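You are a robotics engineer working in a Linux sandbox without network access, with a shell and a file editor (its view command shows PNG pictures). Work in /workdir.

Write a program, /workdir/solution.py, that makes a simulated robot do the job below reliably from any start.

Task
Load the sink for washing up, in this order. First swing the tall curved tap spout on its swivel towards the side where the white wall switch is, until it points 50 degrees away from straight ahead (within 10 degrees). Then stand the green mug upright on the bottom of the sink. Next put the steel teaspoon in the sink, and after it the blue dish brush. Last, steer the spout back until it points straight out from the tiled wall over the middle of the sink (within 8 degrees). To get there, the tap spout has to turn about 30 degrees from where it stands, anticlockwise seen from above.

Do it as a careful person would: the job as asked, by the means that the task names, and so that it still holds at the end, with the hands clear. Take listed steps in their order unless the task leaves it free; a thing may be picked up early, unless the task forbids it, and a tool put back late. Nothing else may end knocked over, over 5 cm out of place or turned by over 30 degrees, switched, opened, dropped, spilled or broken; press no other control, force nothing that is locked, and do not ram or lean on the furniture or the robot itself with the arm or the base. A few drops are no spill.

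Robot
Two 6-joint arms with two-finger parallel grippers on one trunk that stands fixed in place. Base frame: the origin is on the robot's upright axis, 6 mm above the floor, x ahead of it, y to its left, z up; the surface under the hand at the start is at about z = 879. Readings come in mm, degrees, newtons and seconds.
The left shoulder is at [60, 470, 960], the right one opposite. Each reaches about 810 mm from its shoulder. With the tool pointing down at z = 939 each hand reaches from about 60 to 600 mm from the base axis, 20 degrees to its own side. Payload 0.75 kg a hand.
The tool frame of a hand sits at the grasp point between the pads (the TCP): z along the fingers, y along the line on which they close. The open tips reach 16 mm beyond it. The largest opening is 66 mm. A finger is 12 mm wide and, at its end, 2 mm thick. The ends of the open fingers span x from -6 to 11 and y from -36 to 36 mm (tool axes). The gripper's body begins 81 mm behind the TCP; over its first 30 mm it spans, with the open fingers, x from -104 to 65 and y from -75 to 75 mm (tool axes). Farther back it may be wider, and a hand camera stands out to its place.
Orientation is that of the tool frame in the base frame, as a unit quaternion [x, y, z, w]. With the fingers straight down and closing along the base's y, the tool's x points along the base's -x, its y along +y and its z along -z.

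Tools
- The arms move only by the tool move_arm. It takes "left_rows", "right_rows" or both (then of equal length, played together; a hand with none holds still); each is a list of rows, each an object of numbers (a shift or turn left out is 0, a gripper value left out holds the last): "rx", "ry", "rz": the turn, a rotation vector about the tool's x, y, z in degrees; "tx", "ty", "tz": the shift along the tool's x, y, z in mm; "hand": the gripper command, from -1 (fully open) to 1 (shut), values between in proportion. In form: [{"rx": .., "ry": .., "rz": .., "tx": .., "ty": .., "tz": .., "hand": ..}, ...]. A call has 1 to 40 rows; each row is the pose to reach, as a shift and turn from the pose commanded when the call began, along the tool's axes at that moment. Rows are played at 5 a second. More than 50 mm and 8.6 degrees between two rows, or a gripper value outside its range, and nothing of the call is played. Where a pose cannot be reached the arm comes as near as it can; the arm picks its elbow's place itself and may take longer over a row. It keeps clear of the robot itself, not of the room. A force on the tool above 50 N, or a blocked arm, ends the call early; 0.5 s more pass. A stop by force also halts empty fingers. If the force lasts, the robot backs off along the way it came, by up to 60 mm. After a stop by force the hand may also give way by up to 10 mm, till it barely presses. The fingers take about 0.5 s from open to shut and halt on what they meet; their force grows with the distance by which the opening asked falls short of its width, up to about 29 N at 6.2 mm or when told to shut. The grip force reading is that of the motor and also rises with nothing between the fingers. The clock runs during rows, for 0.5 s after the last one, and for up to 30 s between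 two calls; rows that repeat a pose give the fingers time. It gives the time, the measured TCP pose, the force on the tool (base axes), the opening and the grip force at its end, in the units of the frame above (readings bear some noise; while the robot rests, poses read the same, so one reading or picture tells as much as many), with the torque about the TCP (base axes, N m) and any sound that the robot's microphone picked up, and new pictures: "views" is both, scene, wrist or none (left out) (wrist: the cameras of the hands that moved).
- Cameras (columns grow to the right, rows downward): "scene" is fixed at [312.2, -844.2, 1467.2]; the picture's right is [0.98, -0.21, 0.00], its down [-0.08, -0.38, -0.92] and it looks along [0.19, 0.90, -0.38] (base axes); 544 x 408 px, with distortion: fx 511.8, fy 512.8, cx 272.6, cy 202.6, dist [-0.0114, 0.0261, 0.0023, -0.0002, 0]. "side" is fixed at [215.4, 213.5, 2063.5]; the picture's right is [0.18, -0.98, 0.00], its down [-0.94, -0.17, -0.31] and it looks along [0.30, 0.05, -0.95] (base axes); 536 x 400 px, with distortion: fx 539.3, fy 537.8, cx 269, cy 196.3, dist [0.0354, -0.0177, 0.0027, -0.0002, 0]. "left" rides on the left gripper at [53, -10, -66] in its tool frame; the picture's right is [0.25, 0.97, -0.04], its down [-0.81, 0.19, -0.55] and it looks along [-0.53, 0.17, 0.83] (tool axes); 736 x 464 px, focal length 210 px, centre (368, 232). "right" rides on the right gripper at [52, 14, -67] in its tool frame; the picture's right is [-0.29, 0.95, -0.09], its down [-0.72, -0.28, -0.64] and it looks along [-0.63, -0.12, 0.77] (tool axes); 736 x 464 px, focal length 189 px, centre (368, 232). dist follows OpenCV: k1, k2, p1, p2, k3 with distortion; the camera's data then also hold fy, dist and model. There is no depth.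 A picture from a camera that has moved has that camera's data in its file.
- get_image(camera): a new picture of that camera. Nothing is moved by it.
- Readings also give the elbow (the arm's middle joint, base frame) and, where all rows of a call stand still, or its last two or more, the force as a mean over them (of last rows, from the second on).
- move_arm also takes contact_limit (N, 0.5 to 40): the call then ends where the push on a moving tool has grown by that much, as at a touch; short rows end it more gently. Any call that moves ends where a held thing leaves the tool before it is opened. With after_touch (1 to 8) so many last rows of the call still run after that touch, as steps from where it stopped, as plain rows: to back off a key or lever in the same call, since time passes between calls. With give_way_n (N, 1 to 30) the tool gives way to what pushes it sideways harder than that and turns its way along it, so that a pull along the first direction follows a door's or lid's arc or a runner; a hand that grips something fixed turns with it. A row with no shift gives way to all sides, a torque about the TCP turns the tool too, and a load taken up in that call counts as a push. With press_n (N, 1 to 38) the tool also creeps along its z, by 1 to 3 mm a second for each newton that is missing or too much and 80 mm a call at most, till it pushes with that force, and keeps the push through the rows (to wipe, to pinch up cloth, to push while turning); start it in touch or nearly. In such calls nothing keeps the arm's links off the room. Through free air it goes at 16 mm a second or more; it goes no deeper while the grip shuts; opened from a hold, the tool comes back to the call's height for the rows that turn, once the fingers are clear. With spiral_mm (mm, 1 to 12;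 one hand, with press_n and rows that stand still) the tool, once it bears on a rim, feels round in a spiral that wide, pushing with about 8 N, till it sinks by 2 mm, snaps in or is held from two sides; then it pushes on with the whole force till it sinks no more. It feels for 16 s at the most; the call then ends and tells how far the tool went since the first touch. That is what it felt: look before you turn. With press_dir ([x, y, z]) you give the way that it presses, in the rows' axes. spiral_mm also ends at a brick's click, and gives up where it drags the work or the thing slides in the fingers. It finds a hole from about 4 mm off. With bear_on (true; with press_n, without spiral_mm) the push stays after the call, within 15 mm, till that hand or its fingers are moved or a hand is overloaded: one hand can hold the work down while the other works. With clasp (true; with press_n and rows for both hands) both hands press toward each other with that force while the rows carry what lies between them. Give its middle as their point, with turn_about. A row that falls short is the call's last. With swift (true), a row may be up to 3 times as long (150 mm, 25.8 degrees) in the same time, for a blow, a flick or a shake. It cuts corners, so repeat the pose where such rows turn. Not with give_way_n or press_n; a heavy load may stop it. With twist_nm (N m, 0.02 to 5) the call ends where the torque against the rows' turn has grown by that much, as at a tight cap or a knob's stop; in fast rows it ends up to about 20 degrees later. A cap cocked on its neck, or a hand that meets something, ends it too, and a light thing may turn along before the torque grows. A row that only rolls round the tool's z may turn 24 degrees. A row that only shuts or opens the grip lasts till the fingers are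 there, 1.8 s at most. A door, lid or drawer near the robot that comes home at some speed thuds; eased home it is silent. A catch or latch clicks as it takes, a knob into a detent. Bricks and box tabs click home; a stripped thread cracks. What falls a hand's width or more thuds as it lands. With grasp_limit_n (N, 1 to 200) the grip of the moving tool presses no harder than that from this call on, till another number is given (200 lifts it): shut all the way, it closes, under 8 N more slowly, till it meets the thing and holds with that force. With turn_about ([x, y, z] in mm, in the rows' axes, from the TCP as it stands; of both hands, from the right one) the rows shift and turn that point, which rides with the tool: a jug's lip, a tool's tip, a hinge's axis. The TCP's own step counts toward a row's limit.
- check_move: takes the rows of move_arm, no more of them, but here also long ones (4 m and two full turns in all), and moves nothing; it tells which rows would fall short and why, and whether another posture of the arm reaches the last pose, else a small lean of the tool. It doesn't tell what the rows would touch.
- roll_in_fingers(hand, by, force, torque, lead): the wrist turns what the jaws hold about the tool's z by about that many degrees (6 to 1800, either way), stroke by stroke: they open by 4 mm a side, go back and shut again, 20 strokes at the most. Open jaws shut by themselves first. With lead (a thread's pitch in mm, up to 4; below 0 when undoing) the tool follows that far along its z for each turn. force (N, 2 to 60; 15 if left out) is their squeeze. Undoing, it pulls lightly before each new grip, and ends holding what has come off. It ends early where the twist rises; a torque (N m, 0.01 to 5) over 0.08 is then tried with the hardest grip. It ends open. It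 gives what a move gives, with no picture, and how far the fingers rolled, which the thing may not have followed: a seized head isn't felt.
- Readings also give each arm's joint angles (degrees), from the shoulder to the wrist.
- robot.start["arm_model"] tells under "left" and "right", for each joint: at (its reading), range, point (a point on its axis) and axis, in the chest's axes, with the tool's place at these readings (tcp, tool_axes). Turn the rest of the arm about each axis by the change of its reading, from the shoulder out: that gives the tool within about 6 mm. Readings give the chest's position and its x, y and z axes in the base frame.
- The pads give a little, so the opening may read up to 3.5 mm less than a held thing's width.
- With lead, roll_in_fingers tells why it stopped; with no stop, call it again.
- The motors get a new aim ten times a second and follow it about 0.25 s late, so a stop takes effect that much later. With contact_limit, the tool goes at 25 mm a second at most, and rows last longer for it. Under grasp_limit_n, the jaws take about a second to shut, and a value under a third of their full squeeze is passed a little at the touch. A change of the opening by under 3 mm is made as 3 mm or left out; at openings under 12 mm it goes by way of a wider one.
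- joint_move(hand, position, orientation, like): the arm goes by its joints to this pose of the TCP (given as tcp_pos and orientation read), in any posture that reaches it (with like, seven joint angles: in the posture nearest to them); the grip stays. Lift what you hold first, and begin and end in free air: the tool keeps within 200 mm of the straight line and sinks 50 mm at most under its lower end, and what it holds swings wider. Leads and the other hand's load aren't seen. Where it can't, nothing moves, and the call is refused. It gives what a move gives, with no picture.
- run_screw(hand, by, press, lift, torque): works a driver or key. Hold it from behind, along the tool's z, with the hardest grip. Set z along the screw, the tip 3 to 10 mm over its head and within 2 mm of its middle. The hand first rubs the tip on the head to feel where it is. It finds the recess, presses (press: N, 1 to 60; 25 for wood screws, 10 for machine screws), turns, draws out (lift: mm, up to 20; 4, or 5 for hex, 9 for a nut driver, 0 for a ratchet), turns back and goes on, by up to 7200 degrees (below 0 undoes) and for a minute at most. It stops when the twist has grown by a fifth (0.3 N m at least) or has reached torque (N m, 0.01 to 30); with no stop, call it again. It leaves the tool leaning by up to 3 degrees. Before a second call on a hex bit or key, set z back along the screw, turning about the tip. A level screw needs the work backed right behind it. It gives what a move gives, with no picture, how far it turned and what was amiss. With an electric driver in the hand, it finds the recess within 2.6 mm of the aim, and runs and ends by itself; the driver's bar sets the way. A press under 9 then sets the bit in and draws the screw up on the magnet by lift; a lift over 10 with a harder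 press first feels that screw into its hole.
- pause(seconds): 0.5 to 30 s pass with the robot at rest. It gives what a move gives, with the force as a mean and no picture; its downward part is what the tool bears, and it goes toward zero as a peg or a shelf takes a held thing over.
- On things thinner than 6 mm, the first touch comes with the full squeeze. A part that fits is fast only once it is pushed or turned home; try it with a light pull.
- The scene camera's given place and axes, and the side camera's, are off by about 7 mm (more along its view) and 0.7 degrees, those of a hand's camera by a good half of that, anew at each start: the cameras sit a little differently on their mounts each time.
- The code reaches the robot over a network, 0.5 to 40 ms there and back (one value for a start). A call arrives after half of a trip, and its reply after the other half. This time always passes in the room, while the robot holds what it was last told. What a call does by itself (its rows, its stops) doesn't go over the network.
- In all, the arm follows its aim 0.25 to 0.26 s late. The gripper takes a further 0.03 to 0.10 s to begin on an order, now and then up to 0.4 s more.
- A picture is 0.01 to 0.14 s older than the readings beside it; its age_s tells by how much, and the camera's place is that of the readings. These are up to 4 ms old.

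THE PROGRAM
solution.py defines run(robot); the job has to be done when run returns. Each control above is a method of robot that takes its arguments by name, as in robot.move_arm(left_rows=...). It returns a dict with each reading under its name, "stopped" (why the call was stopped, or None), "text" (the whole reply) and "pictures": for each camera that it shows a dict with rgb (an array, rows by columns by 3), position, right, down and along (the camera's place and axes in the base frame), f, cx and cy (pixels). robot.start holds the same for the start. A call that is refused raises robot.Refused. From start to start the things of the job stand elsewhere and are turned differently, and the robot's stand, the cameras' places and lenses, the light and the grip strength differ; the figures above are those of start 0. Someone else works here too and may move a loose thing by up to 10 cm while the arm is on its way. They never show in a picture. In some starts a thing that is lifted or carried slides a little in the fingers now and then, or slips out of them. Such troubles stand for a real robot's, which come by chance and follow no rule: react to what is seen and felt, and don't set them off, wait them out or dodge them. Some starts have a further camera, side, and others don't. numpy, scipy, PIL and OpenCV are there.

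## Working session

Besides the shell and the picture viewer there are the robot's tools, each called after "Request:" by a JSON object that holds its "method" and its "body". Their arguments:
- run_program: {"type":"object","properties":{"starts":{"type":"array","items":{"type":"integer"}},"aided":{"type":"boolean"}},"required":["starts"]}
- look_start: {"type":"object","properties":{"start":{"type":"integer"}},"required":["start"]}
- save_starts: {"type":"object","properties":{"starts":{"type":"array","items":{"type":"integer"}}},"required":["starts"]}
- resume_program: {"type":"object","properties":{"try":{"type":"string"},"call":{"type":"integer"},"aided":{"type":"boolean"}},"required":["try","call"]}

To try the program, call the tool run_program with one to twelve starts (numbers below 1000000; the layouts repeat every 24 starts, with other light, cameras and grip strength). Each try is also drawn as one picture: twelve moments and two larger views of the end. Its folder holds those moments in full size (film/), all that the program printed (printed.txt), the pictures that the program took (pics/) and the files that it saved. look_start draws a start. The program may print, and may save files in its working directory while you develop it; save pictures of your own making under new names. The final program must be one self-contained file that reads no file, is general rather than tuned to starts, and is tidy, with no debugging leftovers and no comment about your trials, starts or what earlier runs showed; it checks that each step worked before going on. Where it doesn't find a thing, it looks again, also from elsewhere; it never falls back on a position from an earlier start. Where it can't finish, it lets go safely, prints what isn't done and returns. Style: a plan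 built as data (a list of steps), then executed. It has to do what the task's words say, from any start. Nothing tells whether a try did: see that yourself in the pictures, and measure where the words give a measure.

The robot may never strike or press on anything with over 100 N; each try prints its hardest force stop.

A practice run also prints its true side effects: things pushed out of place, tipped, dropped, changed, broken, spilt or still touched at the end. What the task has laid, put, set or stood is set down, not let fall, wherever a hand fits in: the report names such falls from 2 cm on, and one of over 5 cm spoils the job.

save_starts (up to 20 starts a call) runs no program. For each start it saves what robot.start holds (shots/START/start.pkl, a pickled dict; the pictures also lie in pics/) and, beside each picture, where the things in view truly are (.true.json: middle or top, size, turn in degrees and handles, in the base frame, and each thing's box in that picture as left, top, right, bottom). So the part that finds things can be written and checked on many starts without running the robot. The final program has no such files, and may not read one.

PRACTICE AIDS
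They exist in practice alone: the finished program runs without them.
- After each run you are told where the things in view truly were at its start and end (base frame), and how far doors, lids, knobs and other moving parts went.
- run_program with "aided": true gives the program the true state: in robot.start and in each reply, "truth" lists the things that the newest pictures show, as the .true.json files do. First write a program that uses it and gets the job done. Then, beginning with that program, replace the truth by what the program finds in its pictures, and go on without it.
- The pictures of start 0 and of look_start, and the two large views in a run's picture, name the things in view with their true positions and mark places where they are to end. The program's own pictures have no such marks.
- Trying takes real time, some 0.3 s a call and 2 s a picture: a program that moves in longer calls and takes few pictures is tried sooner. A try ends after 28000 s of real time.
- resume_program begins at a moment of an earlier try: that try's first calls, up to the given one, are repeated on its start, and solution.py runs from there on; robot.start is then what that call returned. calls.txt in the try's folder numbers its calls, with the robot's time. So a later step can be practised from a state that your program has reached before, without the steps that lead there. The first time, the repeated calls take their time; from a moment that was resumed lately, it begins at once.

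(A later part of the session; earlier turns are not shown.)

```bash
cd /workdir && cat > slides.py <<'E'
import sys,re,glob
import numpy as np
for d in sorted(glob.glob(f'runs/{sys.argv[1]}/dbg.txt')):
    o=d[5:-8]+': ';name=None;z0=None
    for l in open(d):
        w=l.split()
        if w[2]=='plan':name=w[3];z0=None;lean=w[7]
        m=re.search(r'tcp \[(.*?)\]',l)
        if '>>' in l and 'left the' in l:o+=f'{name[0]}LOST '
        if m and name:
            z=float(m.group(1).split()[2]);wd=float(w[-1])
            if z<-60:z+=170
            if z0 is None and (w[2]=='open_to' and w[4]=='0' or w[2]=='touch_down'):z0,w0=z,wd
            elif w[2]=='rise':w0=wd
            elif w[2]=='touch_down':o+=f'{name[0]}{z-z0:+.0f}({w0:.0f}>{wd:.0f}) ';name=None
    print(o)
E
python3 slides.py '01[245]*'; python3 vis.py 015_start51:16:teaspoon 015_start66:17:teaspoon 015_start69:17:teaspoon 015_start69:66:teaspoon 2>&1 | tail -1; grep -h "see teaspoon" runs/015_start{51,66,69}/dbg.txt | grep r8:
```

```text
012_start48: m+0(5>5) t-0(7>7) b-6(11>11) 
012_start49: m+2(4>4) m-0(4>4) t+1(7>7) t-0(7>7) b+0(17>17) 
014_start51: 
014_start52: m+0(4>4) m+0(5>5) t-1(7>7) t+2(7>7) b+3(21>21) 
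014_start53: m-0(3>3) m+1(5>5) t-2(8>8) t-1(8>8) b-2(19>19) 
014_start54: m-1(4>4) t+0(7>7) t-3(8>8) b-2(14>14) 
014_start55: m+0(4>4) m+1(5>5) t+0(7>7) tLOST tLOST t-1(7>7) b-1(20>20) 
014_start56: 
014_start57: m+1(5>5) m+1(5>5) t-1(7>7) t+2(8>8) b-1(14>14) 
014_start58: m+1(4>4) m+0(4>4) t-1(7>7) t+0(8>8) b-0(18>18) 
014_start59: m-0(5>5) t+4(7>7) t-2(8>7) b-1(19>19) 
014_start60: 
014_start61: m+1(4>4) m+0(5>5) t+1(7>7) t-0(7>7) b-0(17>17) 
014_start62: m-2(4>4) t+2(6>6) t-3(7>7) b+2(20>20) 
015_start51: m-1(4>4) t-1(7>7) b-0(14>14) b-0(19>19) 
015_start56: m+1(5>5) m-1(5>5) t+1(8>7) t-1(8>8) b-1(21>21) 
015_start60: m-0(4>4) m+3(5>5) t+0(7>7) tLOST t-1(7>7) b-0(17>17) 
015_start63: m+1(5>5) t-4(8>8) t-1(7>8) b-1(17>17) 
015_start64: m+1(4>4) tLOST t-0(8>7) b-1(15>15) 
015_start65: m-0(5>5) m+2(5>5) t-2(7>7) tLOST t-0(7>7) b+0(18>18) 
015_start66: m+2(5>5) t+2(8>8) b+1(21>21) b+0(21>21) 
015_start67: m-0(5>5) t+2(8>8) t-2(8>8) b-1(17>17) 
015_start68: m+6(4>4) t+2(7>6) t-5(7>7) b-2(22>22) 
015_start69: m+2(4>4) t+3(8>8) t+3(7>7) b-1(18>18) 
015_start70: m+2(5>5) tLOST t+0(8>8) t+1(7>7) b+1(15>15) 
015_start71: m+23(4>3) m+3(5>5) t-0(8>8) t+2(7>7) b-2(16>16) 
IndexError: list index out of range
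21 t50 see teaspoon ['r8:1327', 'r10:1478', 'l14:677', 'l17:566', 'l19:741'] (303,677,0|-84) ev 3.5 err [277.5 320.2   0.   21.7] 3.8s
22 t53 see teaspoon ['r8:435', 'r10:606', 'l14:822', 'l16:515', 'l19:1025'] (-9,-265,0|175) ev 4.0 err [ -98.1 -720.9    0.  -159.1] 4.0s
22 t45 see teaspoon ['r8:1193', 'r10:1447', 'l14:639', 'l16:516', 'l18:669'] (300,621,0|83) ev 4.3 err [346.8 304.4   0.  -29.7] 8.2s
```

```bash
cd /workdir && ls && wc -l src/*.py && cat src/00_head.py src/30_world.py src/40_camera.py
```

```text
a.py
ba.py
build.sh
cal_test.py
data
det_test.py
dev.py
exp1.py
fake.py
fit.pkl
fit2.pkl
fitshape.py
fr.py
inh.py
kin0.py
loc0.py
mkdata.py
mont.py
o1.txt
o2.txt
old
pics
plan_test.py
redo.py
reg.py
replay.py
runs
shots
showlog.py
slides.py
solution.py
sp_test.py
src
start0
steps.py
summ.py
t.py
t2.py
tab.py
truthf.py
v
vis.py
   40 src/00_head.py
   59 src/10_geometry.py
   64 src/20_kinematics.py
   88 src/30_world.py
  247 src/40_camera.py
  209 src/50_sight.py
  256 src/60_arm.py
  227 src/70_planner.py
  249 src/80_job.py
   56 src/90_dev.py
 1495 total
"""Load the sink: swing the spout aside, put in mug, teaspoon and brush, swing the spout back.

Lengths are in mm and angles in degrees. Unless a name says "base", poses are in the kitchen
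frame: origin at counter height over the middle of the bowl, x towards the tiles, y to the left.
"""
import contextlib
import copy
import itertools
import math
from collections import namedtuple

import cv2
import numpy as np
from numpy.linalg import norm
from scipy import ndimage
from scipy.spatial.transform import Rotation

# Shapes of the fixtures. Where they stand is found in the pictures.
COUNTER_FRONT, WALL, COUNTER_END = -315.5, 304.5, 930.0
RIM_FRONT, RIM_BACK, RIM_SIDE, RIM_HEIGHT = -220.0, 283.0, 266.0, 3.0
BOWL_TOP, BOWL_FLOOR, BOWL_DEPTH, BOWL_CORNER = (185.0, 232.5), (173.0, 218.0), 170.0, 45.0
DRAIN_X, DRAIN_RADIUS = 30.0, 44.5
TILE_WIDTH, TILE_HEIGHT, TILE_JOINT = 152.2, 78.5, -14.5
CUPBOARD_FRONT, CUPBOARD_SIDE, CUPBOARD_BOTTOM = -30.0, 205.0, 470.0
TAP_X, SPOUT_REACH, SPOUT_BEND, SPOUT_MOUTH = 235.0, 190.0, 256.0, 202.0

# The arms.
HANDS = ("left", "right")
SHOULDER = {"left": np.array([60.0, 470.0, 959.9]), "right": np.array([60.0, -470.0, 959.9])}
JOINT_SIGN = {"left": np.array([-1, 1, 1, -1, 1, -1]), "right": np.ones(6)}
JOINT_LOW = np.array([-120.0, -60.0, 2.0, -120.0, 12.0, -172.0])
JOINT_HIGH = np.array([120.0, 69.0, 165.0, 120.0, 124.0, 172.0])
UPPER_ARM, ELBOW_OFFSET, FOREARM, HAND_LENGTH = 300.0, 59.55, 300.0, 199.8
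FINGER_TIP, WIDE_OPEN = 16.0, 66.0


class Setback(Exception):
    """An attempt did not work out; the step may be tried again."""


# ---------------------------------------------------------------- the things and the room

Block = namedtuple("Block", "xs ys zs corner", defaults=(0.0,))

MUG_RADIUS, MUG_HEIGHT, MUG_WALL = 41.0, 92.0, 4.0
# Each shape in its own frame: z = 0 underneath, x towards the handle, bowl, head or the tiles.
SHAPES = {
    "mug": (Block((-41, 41), (-41, 41), (0, 92), 41), Block((41, 78), (-7, 7), (20, 82))),
    "teaspoon": (Block((-68, 25), (-6, 6), (0, 7)), Block((25, 68), (-14, 14), (0, 7))),
    "brush": (Block((-125, 75), (-12, 12), (0, 36)), Block((75, 125), (-25, 25), (0, 40), 25)),
    "sponge": (Block((-47, 47), (-33, 33), (0, 34)),),
    "bottle": (Block((-60, 60), (-60, 60), (0, 275), 60),),
    "rack": (Block((-160, 160), (-210, 210), (0, 127), 25),),
    "spout": (Block((-202, 12), (-12, 12), (SPOUT_MOUTH, 363)),),
    "tap": (Block((-25, 25), (-85, 25), (0, 170)), Block((-12, 12), (-12, 12), (0, 260), 12)),
    "cupboards": (Block((-150, 305), (CUPBOARD_SIDE, 950), (CUPBOARD_BOTTOM, 1200)),
                  Block((-200, 305), (-1500, -560), (CUPBOARD_BOTTOM, 1200))),
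    "unexplored": (Block((-30, 305), (-1500, 950), (0, 365)),),
}


def outline_distance(points, centre, half, corner):
    """Signed distance in plan from a rectangle with rounded corners."""
    x = np.abs(points[..., 0] - centre[0]) - half[0] + corner
    y = np.abs(points[..., 1] - centre[1]) - half[1] + corner
    return np.hypot(np.maximum(x, 0), np.maximum(y, 0)) + np.minimum(np.maximum(x, y), 0) - corner


def shape_distance(name, frame, points):
    local = apply(inverse(frame), points)
    nearest = np.inf
    for block in SHAPES[name]:
        centre, half = np.mean(block[:3], 1), np.ptp(block[:3], 1) / 2
        flat = outline_distance(local, centre, half, block.corner)
        tall = np.abs(local[..., 2] - centre[2]) - half[2]
        nearest = np.minimum(nearest, np.hypot(np.maximum(flat, 0), np.maximum(tall, 0))
                             + np.minimum(np.maximum(flat, tall), 0))
    return nearest


def shape_points(name):
    parts = []
    for block in SHAPES[name]:
        if block.corner:
            parts += [ring(block.corner, z, 10) + (np.mean(block.xs), 0, 0) for z in block.zs]
        else:
            parts.append(box_points(*block[:3], pitch=42))
    return np.vstack(parts)


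def inside_bowl(points):
    """How far inside the bowl's wall the points are, in plan."""
    taper = np.clip(-points[..., 2] / BOWL_DEPTH, 0, 1) * (BOWL_TOP[1] - BOWL_FLOOR[1])
    return -outline_distance(points, (0, 0), BOWL_TOP, BOWL_CORNER) - taper


def in_sink(frame):
    return frame[2, 3] < -60 and inside_bowl(frame[:3, 3]) > 0


def spout_frame(angle):
    return shift(TAP_X) @ turns("z", angle)


def spread(frames, points):
    """The points carried by each frame of a stack."""
    return points @ np.swapaxes(frames[..., :3, :3], -1, -2) + frames[..., None, :3, 3]


class Room:
    """What is believed to stand where, and how far points keep from it."""

    def __init__(self):
        self.frames = {"tap": shift(TAP_X), "cupboards": np.eye(4), "unexplored": np.eye(4)}

    def distance(self, points, skip=None, landing=False):
        """With landing, the surface right under the points does not count."""
        inside = inside_bowl(points)
        height = points[..., 2] + (45 if landing else 0)
        nearest = np.where(height > 0, np.hypot(height, np.maximum(inside, 0)),
                           np.minimum(np.maximum(inside, height), height + BOWL_DEPTH))
        nearest = np.minimum(nearest, np.minimum(WALL - points[..., 0], COUNTER_END - points[..., 1]))
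        for name, frame in self.frames.items():
            if name != skip:
                nearest = np.minimum(nearest, shape_distance(name, frame, points))
        return nearest


# ---------------------------------------------------------------- cameras and their calibration

class Link:
    """The robot, and its newest readings."""

    def __init__(self, robot):
        self.robot, self.reading = robot, robot.start

    def call(self, control, **arguments):
        try:
            self.reading = getattr(self.robot, control)(**arguments)
        except self.robot.Refused as refusal:
            raise Setback(f"{control} was refused: {refusal}") from None
        return self.reading

    def picture(self, camera):
        return self.robot.get_image(camera=camera)["pictures"][camera]

    def joints(self, hand):
        return np.delete(self.reading[hand + "_joint angles"], 2) * JOINT_SIGN[hand]


class View:
    """A picture, its camera's pose in the kitchen, and a mask of where the robot does not hide it."""

    def __init__(self, camera, picture, link):
        self.camera = camera
        self.colour = np.log(np.asarray(picture["rgb"], np.float32) + 12)
        self.focal = np.array([picture["f"], picture.get("fy", picture["f"])])
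        self.centre = np.array([picture["cx"], picture["cy"]]) - 0.5
        self.lens = np.array(picture.get("dist", np.zeros(5)), float)
        axes = Rotation.from_matrix(np.array([picture["right"], picture["down"], picture["along"]]).T)
        self.stated = pose(axes.as_matrix(), picture["position"])
        self.joints = {hand: link.joints(hand) for hand in HANDS}
        self.frame = None
        self.quality = 0.0
        self.unhidden = np.ones(self.colour.shape[:2], np.uint8)
        if camera in HANDS:
            self.stated = inverse(tool_in_base(camera, self.joints[camera])) @ self.stated
            opening = link.reading[camera + "_gripper_width"]
            for part in both_fingers(FINGER_BLADE, opening) + both_fingers(FINGER_ROOT, opening):
                self.hide(part, self.stated, 11)

    def project(self, points, frame=None):
        """Pixels and depths of points; what is behind the camera lands far outside the picture."""
        local = apply(inverse(self.frame if frame is None else frame), points)
        depth = local[..., 2]
        x, y = local[..., 0] / np.maximum(depth, 1), local[..., 1] / np.maximum(depth, 1)
        if self.lens.any():
            k1, k2, p1, p2, k3 = self.lens
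            r2 = np.minimum(x * x + y * y, 1)
            gain = 1 + r2 * (k1 + r2 * (k2 + r2 * k3))
            x, y = (x * gain + 2 * p1 * x * y + p2 * (r2 + 2 * x * x),
                    y * gain + 2 * p2 * x * y + p1 * (r2 + 2 * y * y))
        pixels = np.clip(np.stack([x, y], -1) * self.focal + self.centre, -4000, 4000)
        return np.where(depth[..., None] > 1, pixels, -4000), depth

    def eye_in(self, frames):
        return (self.frame[:3, 3] - frames[:, None, :3, 3]) @ frames[:, :3, :3]

    def hide(self, corners, frame=None, border=1):
        pixels, depth = self.project(corners, frame)
        if (depth > 1).sum() > 2:
            hull = cv2.convexHull(pixels[depth > 1].astype(np.int32))
            cv2.fillConvexPoly(self.unhidden, hull, 0)
            cv2.polylines(self.unhidden, [hull], True, 0, border)

    def apart_from(self, room, name):
        """A copy in which the known things that could be mistaken for the named one are masked too."""
        view = copy.copy(self)
        view.unhidden = self.unhidden.copy()
        for other in {"mug", "sponge", "tap", "spout"} & set(room.frames) - {name}:
            view.hide(apply(room.frames[other], shape_points(other)))
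        return view

    def sees(self, points, pixels):
        """Which points are in the picture, and hidden neither by the robot nor by the bowl's rim."""
        eye = self.frame[:3, 3]
        at_rim = points + (eye - points) * (points[..., 2:] / np.minimum(points[..., 2:] - eye[2], -1))
        over_rim = (points[..., 2] > -6) | (eye[2] < 0) | (inside_bowl(at_rim) > 2)
        return over_rim & (sampled(self.unhidden, pixels, cv2.INTER_NEAREST) > 0)


def sampled(image, pixels, mode=cv2.INTER_LINEAR):
    count = pixels.size // 2
    table = np.resize(pixels.astype(np.float32), (count // 1024 + 1, 1024, 2))
    values = cv2.remap(image, table, None, mode).reshape((-1,) + image.shape[2:])
    return values[:count].reshape(pixels.shape[:-1] + image.shape[2:])


ANY_STEP, BRIGHTER, DARK_LINE = 0, 1, 2


def edge_line(start, end, kind=ANY_STEP, bright_side=(0, 0, 0), pitch=10):
    """Rows of point, direction, the side that is brighter, and the kind of edge."""
    start, end = np.array(start, float), np.array(end, float)
    return [[*point, *unit(end - start), *bright_side, kind]
            for point in np.linspace(start, end, int(norm(end - start) / pitch) + 1)]


def edge_ring(centre, radius, count=24):
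    return [[*(centre + radius * spoke), -spoke[1], spoke[0], 0, 0, 0, 0, ANY_STEP] for spoke in ring(1, 0, count)]


def fixture_edges():
    rows = edge_line((COUNTER_FRONT, -1100, 0), (COUNTER_FRONT, 900, 0), BRIGHTER, (1, 0, 0))
    rows += edge_line((WALL, -500, 0), (WALL, 900, 0), BRIGHTER, (0, 0, 1))
    for x, half, z in ((RIM_FRONT, 245, 0), (RIM_BACK, 245, 0), (-BOWL_TOP[0], 180, -3), (BOWL_TOP[0], 180, -3)):
        rows += edge_line((x, -half, z), (x, half, z))
    for side in (1, -1):
        rows += edge_line((-200, side * RIM_SIDE, 0), (265, side * RIM_SIDE, 0))
        rows += edge_line((-135, side * BOWL_TOP[1], -3), (135, side * BOWL_TOP[1], -3))
    for course, kind, bright in ((1, DARK_LINE, 0), (2, DARK_LINE, 0), (3, DARK_LINE, 0), (4, BRIGHTER, -1), (5, BRIGHTER, 1)):
        rows += edge_line((WALL, -1100, course * TILE_HEIGHT), (WALL, 900, course * TILE_HEIGHT), kind, (0, 0, bright), 20)
    for course in range(4):
        for column in range(-6, 6):
            y, z = TILE_JOINT + TILE_WIDTH * (column + course % 2 / 2), course * TILE_HEIGHT
            rows += edge_line((WALL, y, z + 18), (WALL, y, z + 60), DARK_LINE, pitch=20)
    return np.array(rows + edge_ring(np.array([DRAIN_X, 0, -BOWL_DEPTH - 4]), DRAIN_RADIUS))


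FIXTURE_EDGES = fixture_edges()


def edge_candidates(view, edges, span):
    """Searches across each visible model edge. For every pixel offset, gives the nearest edge and its weight."""
    pixels, depth = view.project(edges[:, :3])
    seen = np.flatnonzero((depth > 30) & view.sees(edges[:, :3], pixels))
    seen = seen[np.unique(np.c_[pixels[seen] // 7, edges[seen, 3:6].round()], axis=0, return_index=True)[1]]
    edges, pixels = edges[seen], pixels[seen]
    points, kind = edges[:, :3], edges[:, 9:]
    along = unit(view.project(points + edges[:, 3:6])[0] - pixels)
    across = along[:, ::-1] * (1, -1)
    across[((view.project(points + edges[:, 6:9])[0] - pixels) * across).sum(1) < 0] *= -1
    offsets = np.arange(-span, span + 1)
    patch = (pixels[:, None, None] + across[:, None, None] * offsets[:, None, None]
             + along[:, None, None] * np.linspace(-3, 3, 5)[:, None])
    profile = sampled(view.colour, patch).mean(2)
    usable = ndimage.minimum_filter1d(sampled(view.unhidden, patch, cv2.INTER_NEAREST).min(2), 7, axis=1, mode="constant")
    slope, grey = ndimage.correlate1d(profile, [-0.5, -0.7, 0, 0.7, 0.5], axis=1), profile.mean(2)
    groove = np.minimum(np.roll(grey, 2, 1), np.roll(grey, -2, 1)) - grey
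    response = usable * np.select([kind == ANY_STEP, kind == BRIGHTER],
                                  [norm(slope, axis=2) / 0.2, slope[..., 0] / 0.15], groove / 0.03)
    before, after = np.roll(response, 1, 1), np.roll(response, -1, 1)
    peak = ((response > before) & (response >= after) & (response > 0.5)
            & (response > 0.6 * ndimage.maximum_filter1d(response, 7, axis=1)))
    place = offsets + np.where(peak, 0.5 * (before - after) / np.minimum(before + after - 2 * response, -1e-6), 0)
    weight = peak * response ** 2 / (1 + response ** 2) * np.where(kind == DARK_LINE, 0.5, 1)
    nearest = ndimage.distance_transform_edt(~peak, (1e4, 1), return_distances=False, return_indices=True)[1]
    return points, across, np.take_along_axis(place, nearest, 1), np.take_along_axis(weight, nearest, 1)


def match_fixtures(view, spread_of_pose):
    """Moves view.frame until the fixtures' edges fall on the picture's. Gives a score and the information gained."""
    random = np.random.default_rng(0)
    expected, prior = view.frame, np.linalg.inv(spread_of_pose)
    for span, blurs, tries, scatter in ((70, (14, 10, 7, 5, 4, 3, 3), 160, 1.2), (22, (4, 3, 2, 2, 1.5), 30, 0.2),
                                        (9, (1.5, 1.2, 1.2), 1, 0)):
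        points, across, places, weights = edge_candidates(view, FIXTURE_EDGES, span)
        if len(points) < 20:
            view.frame, view.quality = expected, 0.0
            return 0.0, np.zeros((6, 6))
        pixels, rows = view.project(points)[0], np.arange(len(points))
        slopes = np.stack([((view.project(points, nudged(view.frame, step / 10))[0] - pixels) * across).sum(1) * 10
                           for step in np.eye(6)], 1)
        squares = (slopes[:, :, None] * slopes[:, None]).reshape(-1, 36)
        so_far = step_between(expected, view.frame)
        steps = random.multivariate_normal(np.zeros(6), spread_of_pose, tries) * scatter
        steps[0] = 0
        for blur in blurs:
            moved = steps @ slopes.T
            column = np.clip(np.rint(moved).astype(int) + span, 0, 2 * span)
            goal = places[rows, column]
            weight = weights[rows, column] * np.exp(-0.5 * ((goal - moved) / blur) ** 2)
            information = (weight @ squares).reshape(-1, 6, 6) / (2.5 * blur) ** 2
            pull = (weight * goal) @ slopes / (2.5 * blur) ** 2 - prior @ so_far
            steps = np.linalg.solve(information + prior, pull[..., None])[..., 0]
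        scores = (weight - 0.15).sum(1) - np.einsum("pi,ij,pj->p", steps + so_far, prior, steps + so_far)
        best = scores.argmax()
        view.frame, view.quality = nudged(view.frame, steps[best]), weight[best].mean()
    return scores[best], information[best]


class Calibration:
    """A Kalman filter over the kitchen's place, the joints' offsets and the cameras' mounting errors."""

    SLOTS = {"left": slice(4, 16), "right": slice(16, 28), "scene": slice(28, 34), "side": slice(34, 40)}
    KITCHEN_SPREAD = [70, 45, 12, 6]
    ARM_SPREAD = [0.8, 0.8, 1.2, 2.5, 2, 2] + [3.5] * 3 + [0.35] * 3
    FIXED_SPREAD = [6] * 3 + [0.45] * 3
    PLAY = np.diag([1.5, 1.5, 1.5, 0.3, 0.3, 0.3]) ** 2

    def __init__(self, guess):
        self.state = np.concatenate([guess, np.zeros(37)])
        self.spread = np.diag(self.KITCHEN_SPREAD + self.ARM_SPREAD * 2 + self.FIXED_SPREAD * 2) ** 2.0

    def kitchen(self):
        return shift(*self.state[:3]) @ turn("z", self.state[3])

    def offsets(self, hand):
        return self.state[self.SLOTS[hand]][:6]

    def tool(self, hand, joints):
        return inverse(self.kitchen()) @ tool_in_base(hand, joints + self.offsets(hand))

    def elbow(self, hand, joints):
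        return inverse(self.kitchen()) @ elbow_in_base(hand, joints + self.offsets(hand))

    def camera(self, view):
        mounted = nudged(view.stated, self.state[self.SLOTS[view.camera]][-6:])
        if view.camera in HANDS:
            return self.tool(view.camera, view.joints[view.camera]) @ mounted
        return inverse(self.kitchen()) @ mounted

    def absorb(self, view):
        """Places the view in the kitchen and learns from it. Gives how well the fixtures matched."""
        state, expected = self.state, self.camera(view)
        slopes = np.zeros((6, len(state)))
        for i in np.r_[0:4, self.SLOTS[view.camera]]:
            self.state = state + 0.01 * (np.arange(len(state)) == i)
            slopes[:, i] = step_between(expected, self.camera(view)) * 100
        self.state, view.frame = state, expected
        pose_spread = slopes @ self.spread @ slopes.T + self.PLAY
        score, information = match_fixtures(view, pose_spread)
        if score < 8:
            view.frame = expected
            return 0.0
        prior = np.linalg.inv(pose_spread)
        gain = self.spread @ slopes.T @ prior
        self.state = state + gain @ step_between(expected, view.frame)
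        self.spread = self.spread - gain @ (pose_spread - np.linalg.inv(information + prior)) @ gain.T
        self.spread = (self.spread + self.spread.T) / 2
        return score


def find_kitchen(views):
    """Tries places all along the robot's front and keeps the one on which the pictures agree best."""
    seeds = []
    for view in views:
        if view.camera not in HANDS:
            trials = [Calibration((590, y, 884)) for y in range(-490, 561, 70)]
            scores = [trial.absorb(view) for trial in trials]
            seeds += [(trials[i], scores[i], view) for i in np.argsort(scores)[-4:]]
    totals = [score + sum(trial.absorb(view) for view in views if view is not first) for trial, score, first in seeds]
    return seeds[int(np.argmax(totals))][0]
```

```bash
cd /workdir && cat src/50_sight.py
```

```text
# ---------------------------------------------------------------- recognising things

SLANTS, SEARCH_PITCH = 12, 9.0


def curve(stations, pitch):
    """Rows of point, direction and radius along a line through stations (x, y, z, radius)."""
    stations = np.array(stations, float)
    run = np.r_[0, np.cumsum(norm(np.diff(stations[:, :3], axis=0), axis=1))]
    marks = np.linspace(0, run[-1], max(round(run[-1] / pitch), 1) + 1)
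    knots = np.stack([np.interp(marks, run, column) for column in stations.T], 1)
    middles = (knots[1:] + knots[:-1]) / 2
    return np.c_[middles[:, :3], unit(np.diff(knots[:, :3], axis=0)), middles[:, 3]]


def tube(stations, pitch):
    """Both flanks of a round tube."""
    flank = curve(stations, pitch)
    return np.vstack([flank, flank * (1, 1, 1, 1, 1, 1, -1)])


def oval(x, z, half_length, half_width, pitch, gap=0.0):
    angles = np.radians(np.linspace(gap - 180, 180 - gap, 60))
    return curve([(x + half_length * np.cos(a), half_width * np.sin(a), z, 0) for a in angles], pitch)


def oblong(half_length, half_width, z, pitch):
    return curve([(x * half_length, y * half_width, z, 0) for x, y in ((1, 1), (-1, 1), (-1, -1), (1, -1), (1, 1))], pitch)


# How a thing looks: its outline in weighted parts; the headings to try; a mix of red, green and blue in
# which it stands out, and the points that show it; an upright cylinder of its own that hides parts.
Look = namedtuple("Look", "parts headings tint tinted body", defaults=(None,) * 4)
GREEN, BLUE, YELLOW, TEAL, WHITE = (-6, 12, -6), (-4, 0, 4), (-1, 4, -3), (-3, 2, 1), (0.6, 0.6, 0.6)
MUG_HANDLE = [(x, 0, z, 4.8) for x, z in ((46, 22), (61, 22), (71, 28), (74, 40), (74, 60), (69, 71), (58, 77), (46, 78))]
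BRUSH_HANDLE = [(x, 0, z, radius) for x, z, radius in ((-118, 7, 10), (-85, 7, 12), (-55, 10, 12.3), (-25, 14.5, 11),
                                                       (5, 22, 9), (35, 29, 7.5), (72, 33, 9.5))]
SPOUT_SPINE = curve([(-SPOUT_REACH / 2 * (1 + math.sin(a)), 0, SPOUT_BEND + SPOUT_REACH / 2 * math.cos(a), 0)
                     for a in np.radians(range(20, 91, 10))] + [(-SPOUT_REACH, 0, SPOUT_MOUTH, 0)], 7)
LOOKS = {
    "mug": Look(((4, oval(0, 90, 37.3, 37.3, 10)), (3, oval(0, 89.5, 41.3, 41.3, 12)), (2, tube(MUG_HANDLE, 9))),
                range(0, 360, 30), GREEN, np.vstack([ring(39.5, 91, 18), curve(MUG_HANDLE, 14)[:, :3]]), (41.0, 92.0)),
    "brush": Look(((2.5, tube(BRUSH_HANDLE[:4], 12)), (2.5, tube(BRUSH_HANDLE[3:], 12)),
                   (2, oval(98, 31, 20, 20, 7, 35)), (0.7, oval(-116, 8, -9, 9.5, 5, 110))),
                  range(0, 360, 8), BLUE, np.vstack([curve(BRUSH_HANDLE, 14)[:, :3], ring(14, 34, 6) + (98, 0, 0)])),
    "rack": Look(((6, oblong(157, 207, 122, 30)),), range(-5, 180, 5), WHITE, oblong(157, 207, 122, 30)[:, :3]),
    "sponge": Look(((6, oblong(44, 30, 31, 10)),), range(0, 180, 15), YELLOW, box_points((-38, 38), (-24, 24), (31, 31))),
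    "bottle": Look(((3, oval(0, 3, 48, 26, 12)), (2, oval(0, 92, 50, 27, 12)), (2, tube([(0, 0, 198, 18), (0, 0, 222, 18)], 6)),
                    *((1.5, curve([(49 * side, 0, 10, 0), (50 * side, 0, 118, 0), (15 * side, 0, 182, 0)], 16)) for side in (1, -1))),
                   range(0, 180, 15), TEAL, np.array([(0, 0, z) for z in (45, 55, 65, 200, 206, 212)]), (25.0, 120.0)),
    "teaspoon": Look(((4, oval(46.5, 3.5, 21, 14, 5, 12)), (2, curve([(-63, 6, 2.5, 0), (25, 2.6, 2.5, 0)], 8)),
                      (2, curve([(-63, -6, 2.5, 0), (25, -2.6, 2.5, 0)], 8)), (0.6, oval(-62, 2.5, -5.5, 6, 3.5, 110))),
                     range(0, 360, 9)),
}


def edge_layers(colour, unhidden):
    """The picture's thin edges, by strength up to 255, in one layer for each slant."""
    smooth = cv2.GaussianBlur(colour, (0, 0), 0.6)
    dx, dy = cv2.Scharr(smooth, -1, 1, 0, scale=1 / 32), cv2.Scharr(smooth, -1, 0, 1, scale=1 / 32)
    steepness = np.sqrt((dx * dx + dy * dy).sum(2))
    even, odd = (cv2.GaussianBlur(part.sum(2), (0, 0), 1.0) for part in (dx * dx - dy * dy, 2 * dx * dy))
    slant = np.arctan2(odd, even) / 2
    pixels = np.stack(np.meshgrid(*map(np.arange, slant.shape[::-1])), -1)
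    across = np.stack([np.cos(slant), np.sin(slant)], -1)
    crest = steepness >= np.maximum(sampled(steepness, pixels + across), sampled(steepness, pixels - across))
    faint = 0.015 + 1.2 * float(np.median(steepness[unhidden > 0]))
    strength = 255 * steepness ** 3 / (steepness ** 3 + faint ** 3) * crest * unhidden
    return np.stack([np.uint8(strength * np.exp(5 * (np.cos(2 * (slant - k * np.pi / SLANTS)) - 1)))
                     for k in range(SLANTS)], -1)


def widened(layers, slack):
    """The layers, each spread out by some pixels."""
    wide = layers
    for radius in sorted({math.ceil(slack * part) for part in (0.5, 1.0, 1.5)}):
        disc = np.hypot(*np.mgrid[-radius:radius + 1, -radius:radius + 1]) < radius + 0.3
        fading = math.exp(-0.35 * (radius / slack) ** 2)
        wide = np.maximum(wide, cv2.convertScaleAbs(cv2.dilate(layers, np.uint8(disc)), alpha=fading))
    return wide


class Witness:
    """Tells how strongly one view speaks for or against a thing standing in each of many frames."""

    def __init__(self, view, look):
        self.view, self.look, self.maps = view, look, {}
        self.layers = edge_layers(view.colour, view.unhidden)
        if look.tint:
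            tint = cv2.GaussianBlur(view.colour @ np.float32(look.tint), (0, 0), 0.7)
            small = cv2.resize(tint, None, fx=1 / 12, fy=1 / 12, interpolation=cv2.INTER_AREA)
            around = cv2.resize(ndimage.median_filter(small, 13), tint.shape[::-1])
            self.tint = np.uint8(255 * np.tanh(np.maximum(tint - around, 0))) * view.unhidden

    def maps_for(self, slack):
        if slack not in self.maps:
            self.maps = {slack: (widened(self.layers, slack), self.look.tint and widened(self.tint, slack / 2))}
        return self.maps[slack]

    def visible(self, frames, eyes, points):
        """Picture rows and columns of points given in the frames, and whether they can be seen."""
        placed = spread(frames, points)
        pixels = self.view.project(placed)[0]
        seen = self.view.sees(placed, pixels)
        if self.look.body:
            radius, height = self.look.body
            ray = eyes - points
            nearest = -(points * ray)[..., :2].sum(-1) / ((ray[..., :2] ** 2).sum(-1) + 1)
            nearest = np.minimum(nearest, (height - 4 - points[..., 2]) / np.maximum(ray[..., 2], 1))
            seen &= (nearest <= 0) | (norm((points + ray * nearest[..., None])[..., :2], axis=-1) > radius - 2)
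        column, row = np.moveaxis(np.rint(pixels.astype(np.float32)).astype(int) * seen[..., None], -1, 0)
        return row, column, seen

    def evidence(self, frames, slack, stride=1):
        edges, tint = self.maps_for(slack)
        eyes, total = self.view.eye_in(frames), 0.0
        for weight, rows in self.look.parts:
            rows = rows[stride // 2::stride]
            normals = unit(np.cross(rows[:, 3:6], rows[:, :3] - eyes))
            row, column, seen = self.visible(frames, eyes, rows[:, :3] + normals * rows[:, 6:])
            across = normals @ (np.swapaxes(frames[:, :3, :3], 1, 2) @ self.view.frame[:3, :2])
            slant = np.rint(np.arctan2(across[..., 1], across[..., 0]) * SLANTS / np.pi).astype(int) % SLANTS
            total += weight * verdict(edges[row, column, slant] - 0.4 * edges[row, column, slant - SLANTS // 2], seen)
        if self.look.tint:
            row, column, seen = self.visible(frames, eyes, self.look.tinted[::stride])
            total += 3 * verdict(tint[row, column], seen)
        return total * np.minimum(2.2 * self.view.focal[0] / norm(eyes[:, 0], axis=1), 1)


def verdict(responses, seen):
    """Above zero where the points in view respond more than they would by chance."""
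    mean = (responses / 255 * seen).sum(1) / np.maximum(seen.sum(1), 1)
    return seen.mean(1) * np.log((np.maximum(mean, 0) + 0.25) / 0.6)


def landmarks(frames):
    """Place and heading of frames, scaled so that their differences compare in mm."""
    return np.concatenate([frames[..., :3, 3], 50 * frames[..., :2, 0]], -1)


def favour(frames, expected):
    """The benefit of the doubt, given to frames near the expected one."""
    return 0.0 if expected is None else 0.7 * np.exp(-(norm(landmarks(frames) - landmarks(expected), axis=1) / 20) ** 2)


def distinct(frames, scores, count):
    """The best frames that differ clearly from all better ones."""
    order = np.argsort(-scores)[:4000]
    marks, chosen = landmarks(frames[order]), []
    while len(order) and len(chosen) < count:
        chosen.append(order[0])
        far = norm(marks - marks[0], axis=1) > 10
        order, marks = order[far], marks[far]
    return frames[chosen]


def best_fits(witnesses, frames, expected):
    """Narrows frames down to the few that are supported best."""
    around, pitch = np.array(list(itertools.product((-1, 0, 1), repeat=3)), float), SEARCH_PITCH
    for slack, stride, count in ((4.0, 3, 400), (2.0, 2, 80), (1.4, 1, 30), (1.0, 1, 20), (1.0, 1, 20)):
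        scores = np.concatenate([sum(witness.evidence(batch, slack, stride) for witness in witnesses)
                                 for batch in np.array_split(frames, len(frames) // 4000 + 1)])
        best = distinct(frames, scores + favour(frames, expected), count)
        pitch *= 0.5
        frames = (best[:, None] @ shifts(*(around[:, :2] * pitch).T) @ turns("z", around[:, 2] * pitch)).reshape(-1, 4, 4)
    return best


def surface_under(points):
    points = np.array(points, float)
    points[..., 2] = 0
    points[..., 2] = np.where(inside_bowl(points) > 0, -BOWL_DEPTH, 0)
    return points


def resting_frames(centre, radius, headings):
    """Frames on the counter and on the sink's floor around a place."""
    places = box_points((-radius, radius), (-radius, radius), (0, 0), SEARCH_PITCH)
    places = places[norm(places, axis=1) <= radius] + centre
    places = surface_under(places[(places[:, 0] > COUNTER_FRONT) & (places[:, 0] < WALL)])
    return (shifts(*places.T)[:, None] @ turns("z", headings)).reshape(-1, 4, 4)


def recognise(room, name, views, spots, radius):
    """The frame in which the views show the thing best, each searched around its spot; and the evidence for it."""
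    look, expected = LOOKS[name], room.frames.get(name)
    witnesses = [Witness(view.apart_from(room, name), look) for view in views]
    hints = [best_fits([witness], resting_frames(spot, radius, look.headings), expected)
             for witness, spot in zip(witnesses, spots)]
    frames = best_fits(witnesses, np.vstack(hints), expected)
    nearby = (shifts(*box_points((-4, 4), (-4, 4), (0, 0), 2).T)[:, None] @ frames).reshape(-1, 4, 4)
    scores = sum(witness.evidence(nearby, 1.0).reshape(-1, len(frames)).max(0) for witness in witnesses)
    best = np.argmax(scores + favour(frames, expected))
    return frames[best], scores[best]


def recognise_spout(view):
    """The angle at which the spout's busy reflections stand out best against their surroundings; and how well."""
    grey, angles = view.colour.mean(2), np.arange(-90, 90, 0.25)
    steepness = np.hypot(cv2.Scharr(grey, -1, 1, 0, scale=1 / 32), cv2.Scharr(grey, -1, 0, 1, scale=1 / 32))
    busy, frames = cv2.GaussianBlur(np.tanh(steepness / 0.12), (0, 0), 1.0), spout_frame(angles)
    across = unit(np.cross(SPOUT_SPINE[:, 3:6], SPOUT_SPINE[:, :3] - view.eye_in(frames)))
    points = np.array([spread(frames, SPOUT_SPINE[:, :3] + offset * across) for offset in (-7, 0, 7, -20, -15, 15, 20)])
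    pixels = view.project(points)[0]
    values = sampled(busy, pixels)
    scores = ((values[:3].mean(0) - values[3:].mean(0)) * view.sees(points, pixels).all(0)).mean(1)
    return angles[scores.argmax()], scores.max()
```

```bash
cd /workdir && cat src/80_job.py
```

```text
# ---------------------------------------------------------------- looking for things

SPOUT_SPOT = np.array([TAP_X - 150, 0, 220])
SURVEY_SPOTS = np.array([(-130, -400, 0), (-20, -620, 0), (-170, 400, 0), (30, 420, 0), (70, 720, 130)], float)
SEARCH_SPOTS = surface_under([(x, y, 0) for x in (-200, 50) for y in (380, -380, 120, -120, 600)])
HINT, PROOF, SPOUT_PROOF = 1.2, 4.2, 0.22


class Lookout:
    """Points the hands' cameras at things, and keeps the room up to date with what they show."""

    def __init__(self, link, calibration, room, arms):
        self.link, self.calibration, self.room, self.arms = link, calibration, room, arms

    def snap(self, camera):
        view = View(camera, self.link.picture(camera), self.link)
        self.calibration.absorb(view)
        return view

    def look_at(self, spot, away, used):
        """A view of the spot from a pose unlike those in the list used, which it joins."""
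        options = [(cost, arm, tool) for arm in self.arms for cost, tool in viewpoints(arm, spot, away, used)]
        for _, arm, tool in sorted(options, key=lambda option: option[0])[:6]:
            make_way(self.arms, arm)
            with contextlib.suppress(Setback):
                arm.travel(tool)
                used.append(tool)
                return self.snap(arm.hand)
        raise Setback("a place could not be looked at")

    def note_new_things(self, names, views, spots):
        for name in names:
            if views and name not in self.room.frames:
                frame, evidence = recognise(self.room, name, views, spots, 240)
                if evidence > 1.5 * HINT:
                    self.room.frames[name] = frame

    def survey(self):
        """Notes where the spout, the things to load and the things in their way are."""
        views, spots, used = [], [], []
        for spot in SURVEY_SPOTS:
            with contextlib.suppress(Setback):
                views.append(self.look_at(spot, 380, used))
                spots.append(spot)
        self.find_spout()
        self.note_new_things(LOOKS, views, spots)
        self.room.frames.pop("unexplored", None)
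        for name in HANDLING:
            if name not in self.room.frames:
                with contextlib.suppress(Setback):
                    self.find(name)

    def find_spout(self, arm=None):
        """The spout's angle, first as the arm sees it from where it is."""
        used = []
        for attempt in range(4):
            view = self.snap(arm.hand) if arm and not attempt else self.look_at(SPOUT_SPOT, 260, used)
            angle, evidence = recognise_spout(view)
            if evidence > SPOUT_PROOF:
                self.room.frames["spout"] = spout_frame(angle)
                return angle
        raise Setback("the spout was not found")

    def find(self, name):
        """Looks where the thing was last known, then further and further afield, until several views agree."""
        spots = SEARCH_SPOTS
        if name in self.room.frames:
            last = surface_under(self.room.frames[name][:3, 3])
            spots = [last, *spots[np.argsort(norm(spots - last, axis=1))]]
        used = []
        for spot in spots:
            views, aims = [], [spot]
            while len(views) < 3:
                views.append(self.look_at(aims[-1], 280, used))
                frame, evidence = recognise(self.room, name, views, aims, 200)
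                if evidence > PROOF and len(views) > 1:
                    self.room.frames[name] = frame
                    self.note_new_things(("sponge", "bottle"), views, aims)
                    return frame
                if evidence < HINT * len(views):
                    break
                aims.append(frame[:3, 3])
        self.room.frames.pop(name, None)
        raise Setback(f"the {name} was not found")

    def still_there(self, name, arm, leeway):
        """Whether the arm, from where it is, sees the thing within leeway of its known place; corrects that place."""
        known = self.room.frames[name]
        frame, evidence = recognise(self.room, name, [self.snap(arm.hand)], [known[:3, 3]], 120)
        if evidence < 0.3:
            return False
        self.room.frames[name] = pose(known[:3, :3], frame[:3, 3]) if name == "mug" else frame
        return norm(landmarks(self.room.frames[name]) - landmarks(known)) < leeway


def make_way(arms, working):
    for arm in arms:
        if arm is not working:
            arm.park()


# ---------------------------------------------------------------- the job

class Job:
    """The actions that the plan's steps call for. Each one raises Setback unless it has seen its result."""

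    def __init__(self, robot):
        link, self.room = Link(robot), Room()
        self.cameras = list(robot.start["pictures"])
        calibration = find_kitchen([View(camera, robot.start["pictures"][camera], link) for camera in self.cameras])
        self.arms = [Arm(hand, link, calibration, self.room) for hand in HANDS]
        self.lookout = Lookout(link, calibration, self.room, self.arms)

    def look_around(self):
        make_way(self.arms, None)
        for camera in sorted(set(self.cameras) - set(HANDS)):
            self.lookout.snap(camera)
        self.lookout.survey()

    def swing(self, goal):
        for _ in range(5):
            angle = heading(self.room.frames["spout"][:3, 0])
            if abs(angle - goal) < 3.5:
                return
            arm, grip, last = choose_spout_grip(self.arms, angle, goal)
            make_way(self.arms, arm)
            for _ in range(2):
                arm.travel(spout_frame(angle) @ grip @ shift(z=-HOVER))
                arm.settle()
                angle, expected = self.lookout.find_spout(arm), angle
                if abs(angle - expected) < 3:
                    break
            tool = spout_frame(angle) @ grip
            arm.way_back = (WIDE_OPEN, -HOVER * tool[:3, 2])
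            arm.slide(tool)
            arm.open_to(0)
            if not 14 < arm.width() < 28:
                raise Setback("the fingers missed the spout")
            arc = spout_arc(grip, angle, last)
            arm.play(arm.solve(arc)[0], 8.0)
            arm.way_back = (WIDE_OPEN, -HOVER * arc[-1, :3, 2])
            self.room.frames["spout"] = spout_frame(last)
            arm.let_go()
            self.lookout.find_spout(arm)
        raise Setback("the spout did not follow")

    def load(self, name, *later_names):
        for _ in range(4):
            if not holding(self.arms, name):
                self.lookout.find(name)
            transfer = choose_transfer(self.arms, self.room, name, later_names)
            if not transfer.arm.load:
                self.pick_up(name, transfer)
            self.set_down(transfer.arm, transfer.target)
            if in_sink(transfer.target):
                if self.lookout.still_there(name, transfer.arm, 30) or in_sink(self.lookout.find(name)):
                    return
        raise Setback(f"the {name} has not reached the sink")

    def pick_up(self, name, transfer):
        arm, handling, frames = transfer.arm, HANDLING[name], self.room.frames
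        make_way(self.arms, arm)
        arm.travel(arm.within_reach(frames[name] @ transfer.take @ shift(z=-HOVER)))
        self.check_place(name, arm)
        arm.open_to(handling.opening)
        for height in handling.halts:
            arm.way_back = (handling.opening, (0, 0, HOVER - height))
            arm.slide(shift(z=height) @ frames[name] @ transfer.take, 10.0)
            self.check_place(name, arm)
        if name == "teaspoon":
            arm.touch_down(45)
            arm.press([row for width in (26, 16, 0) for row in (finger_row(width), {}, {})])
        else:
            arm.open_to(0)
        if not handling.thinnest < arm.width() < handling.thickest:
            raise Setback(f"the fingers did not get a proper hold of the {name}")
        arm.load, arm.way_back = Load(name, transfer.grasp, frames.pop(name)), None
        arm.rise(28)

    def set_down(self, arm, target):
        name, grasp, _ = arm.load
        self.check_grip(arm)
        arm.travel(shift(z=26) @ target @ grasp)
        arm.settle()
        self.check_grip(arm)
        arm.touch_down(60)
        self.room.frames[name] = target
        arm.way_back = (HANDLING[name].release, (0, 0, 60))
        arm.let_go()

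    def check_place(self, name, arm):
        arm.settle()
        if not self.lookout.still_there(name, arm, 12):
            raise Setback(f"the {name} is not where it was")

    def check_grip(self, arm):
        if arm.load and arm.width() < HANDLING[arm.load.name].thinnest:
            name, arm.load = arm.load.name, None
            self.room.frames[name] = shift(*surface_under(arm.tool()[:3, 3]))
            raise Setback(f"the {name} slipped out of the fingers")

    def free_hands(self):
        """Brings each hand that holds nothing clear of what it was at."""
        for arm in self.arms:
            with contextlib.suppress(Setback):
                self.check_grip(arm)
            if not arm.load:
                arm.let_go()

    def carry_out(self, step):
        for _ in range(7):
            try:
                self.free_hands()
                step.action(self, *step.arguments)
                return True
            except Setback as setback:
                print(f"Setback while trying to {step.wording}: {setback}")
        return False

    def withdraw(self):
        """Sets down whatever is still held, and takes the hands clear."""
        for arm in self.arms:
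            if arm.load:
                with contextlib.suppress(Setback):
                    self.set_down(arm, arm.load.source)
            with contextlib.suppress(Setback):
                if arm.load:
                    arm.touch_down(400)
                    arm.way_back = (HANDLING[arm.load.name].release, (0, 0, 60))
                arm.let_go()
                arm.park()


Step = namedtuple("Step", "wording action arguments")
PLAN = [
    Step("look over the sink and the counter", Job.look_around, ()),
    Step("swing the spout 50 degrees towards the wall switch", Job.swing, (50.0,)),
    Step("stand the mug in the sink", Job.load, ("mug", "teaspoon", "brush")),
    Step("put the teaspoon in the sink", Job.load, ("teaspoon", "brush")),
    Step("put the dish brush in the sink", Job.load, ("brush",)),
    Step("swing the spout back over the middle of the sink", Job.swing, (0.0,)),
]


def run(robot):
    job = Job(robot)
    undone = list(itertools.dropwhile(job.carry_out, PLAN))
    job.withdraw()
    print("Not done: " + "; ".join(step.wording for step in undone) if undone else "All steps are done.")
```

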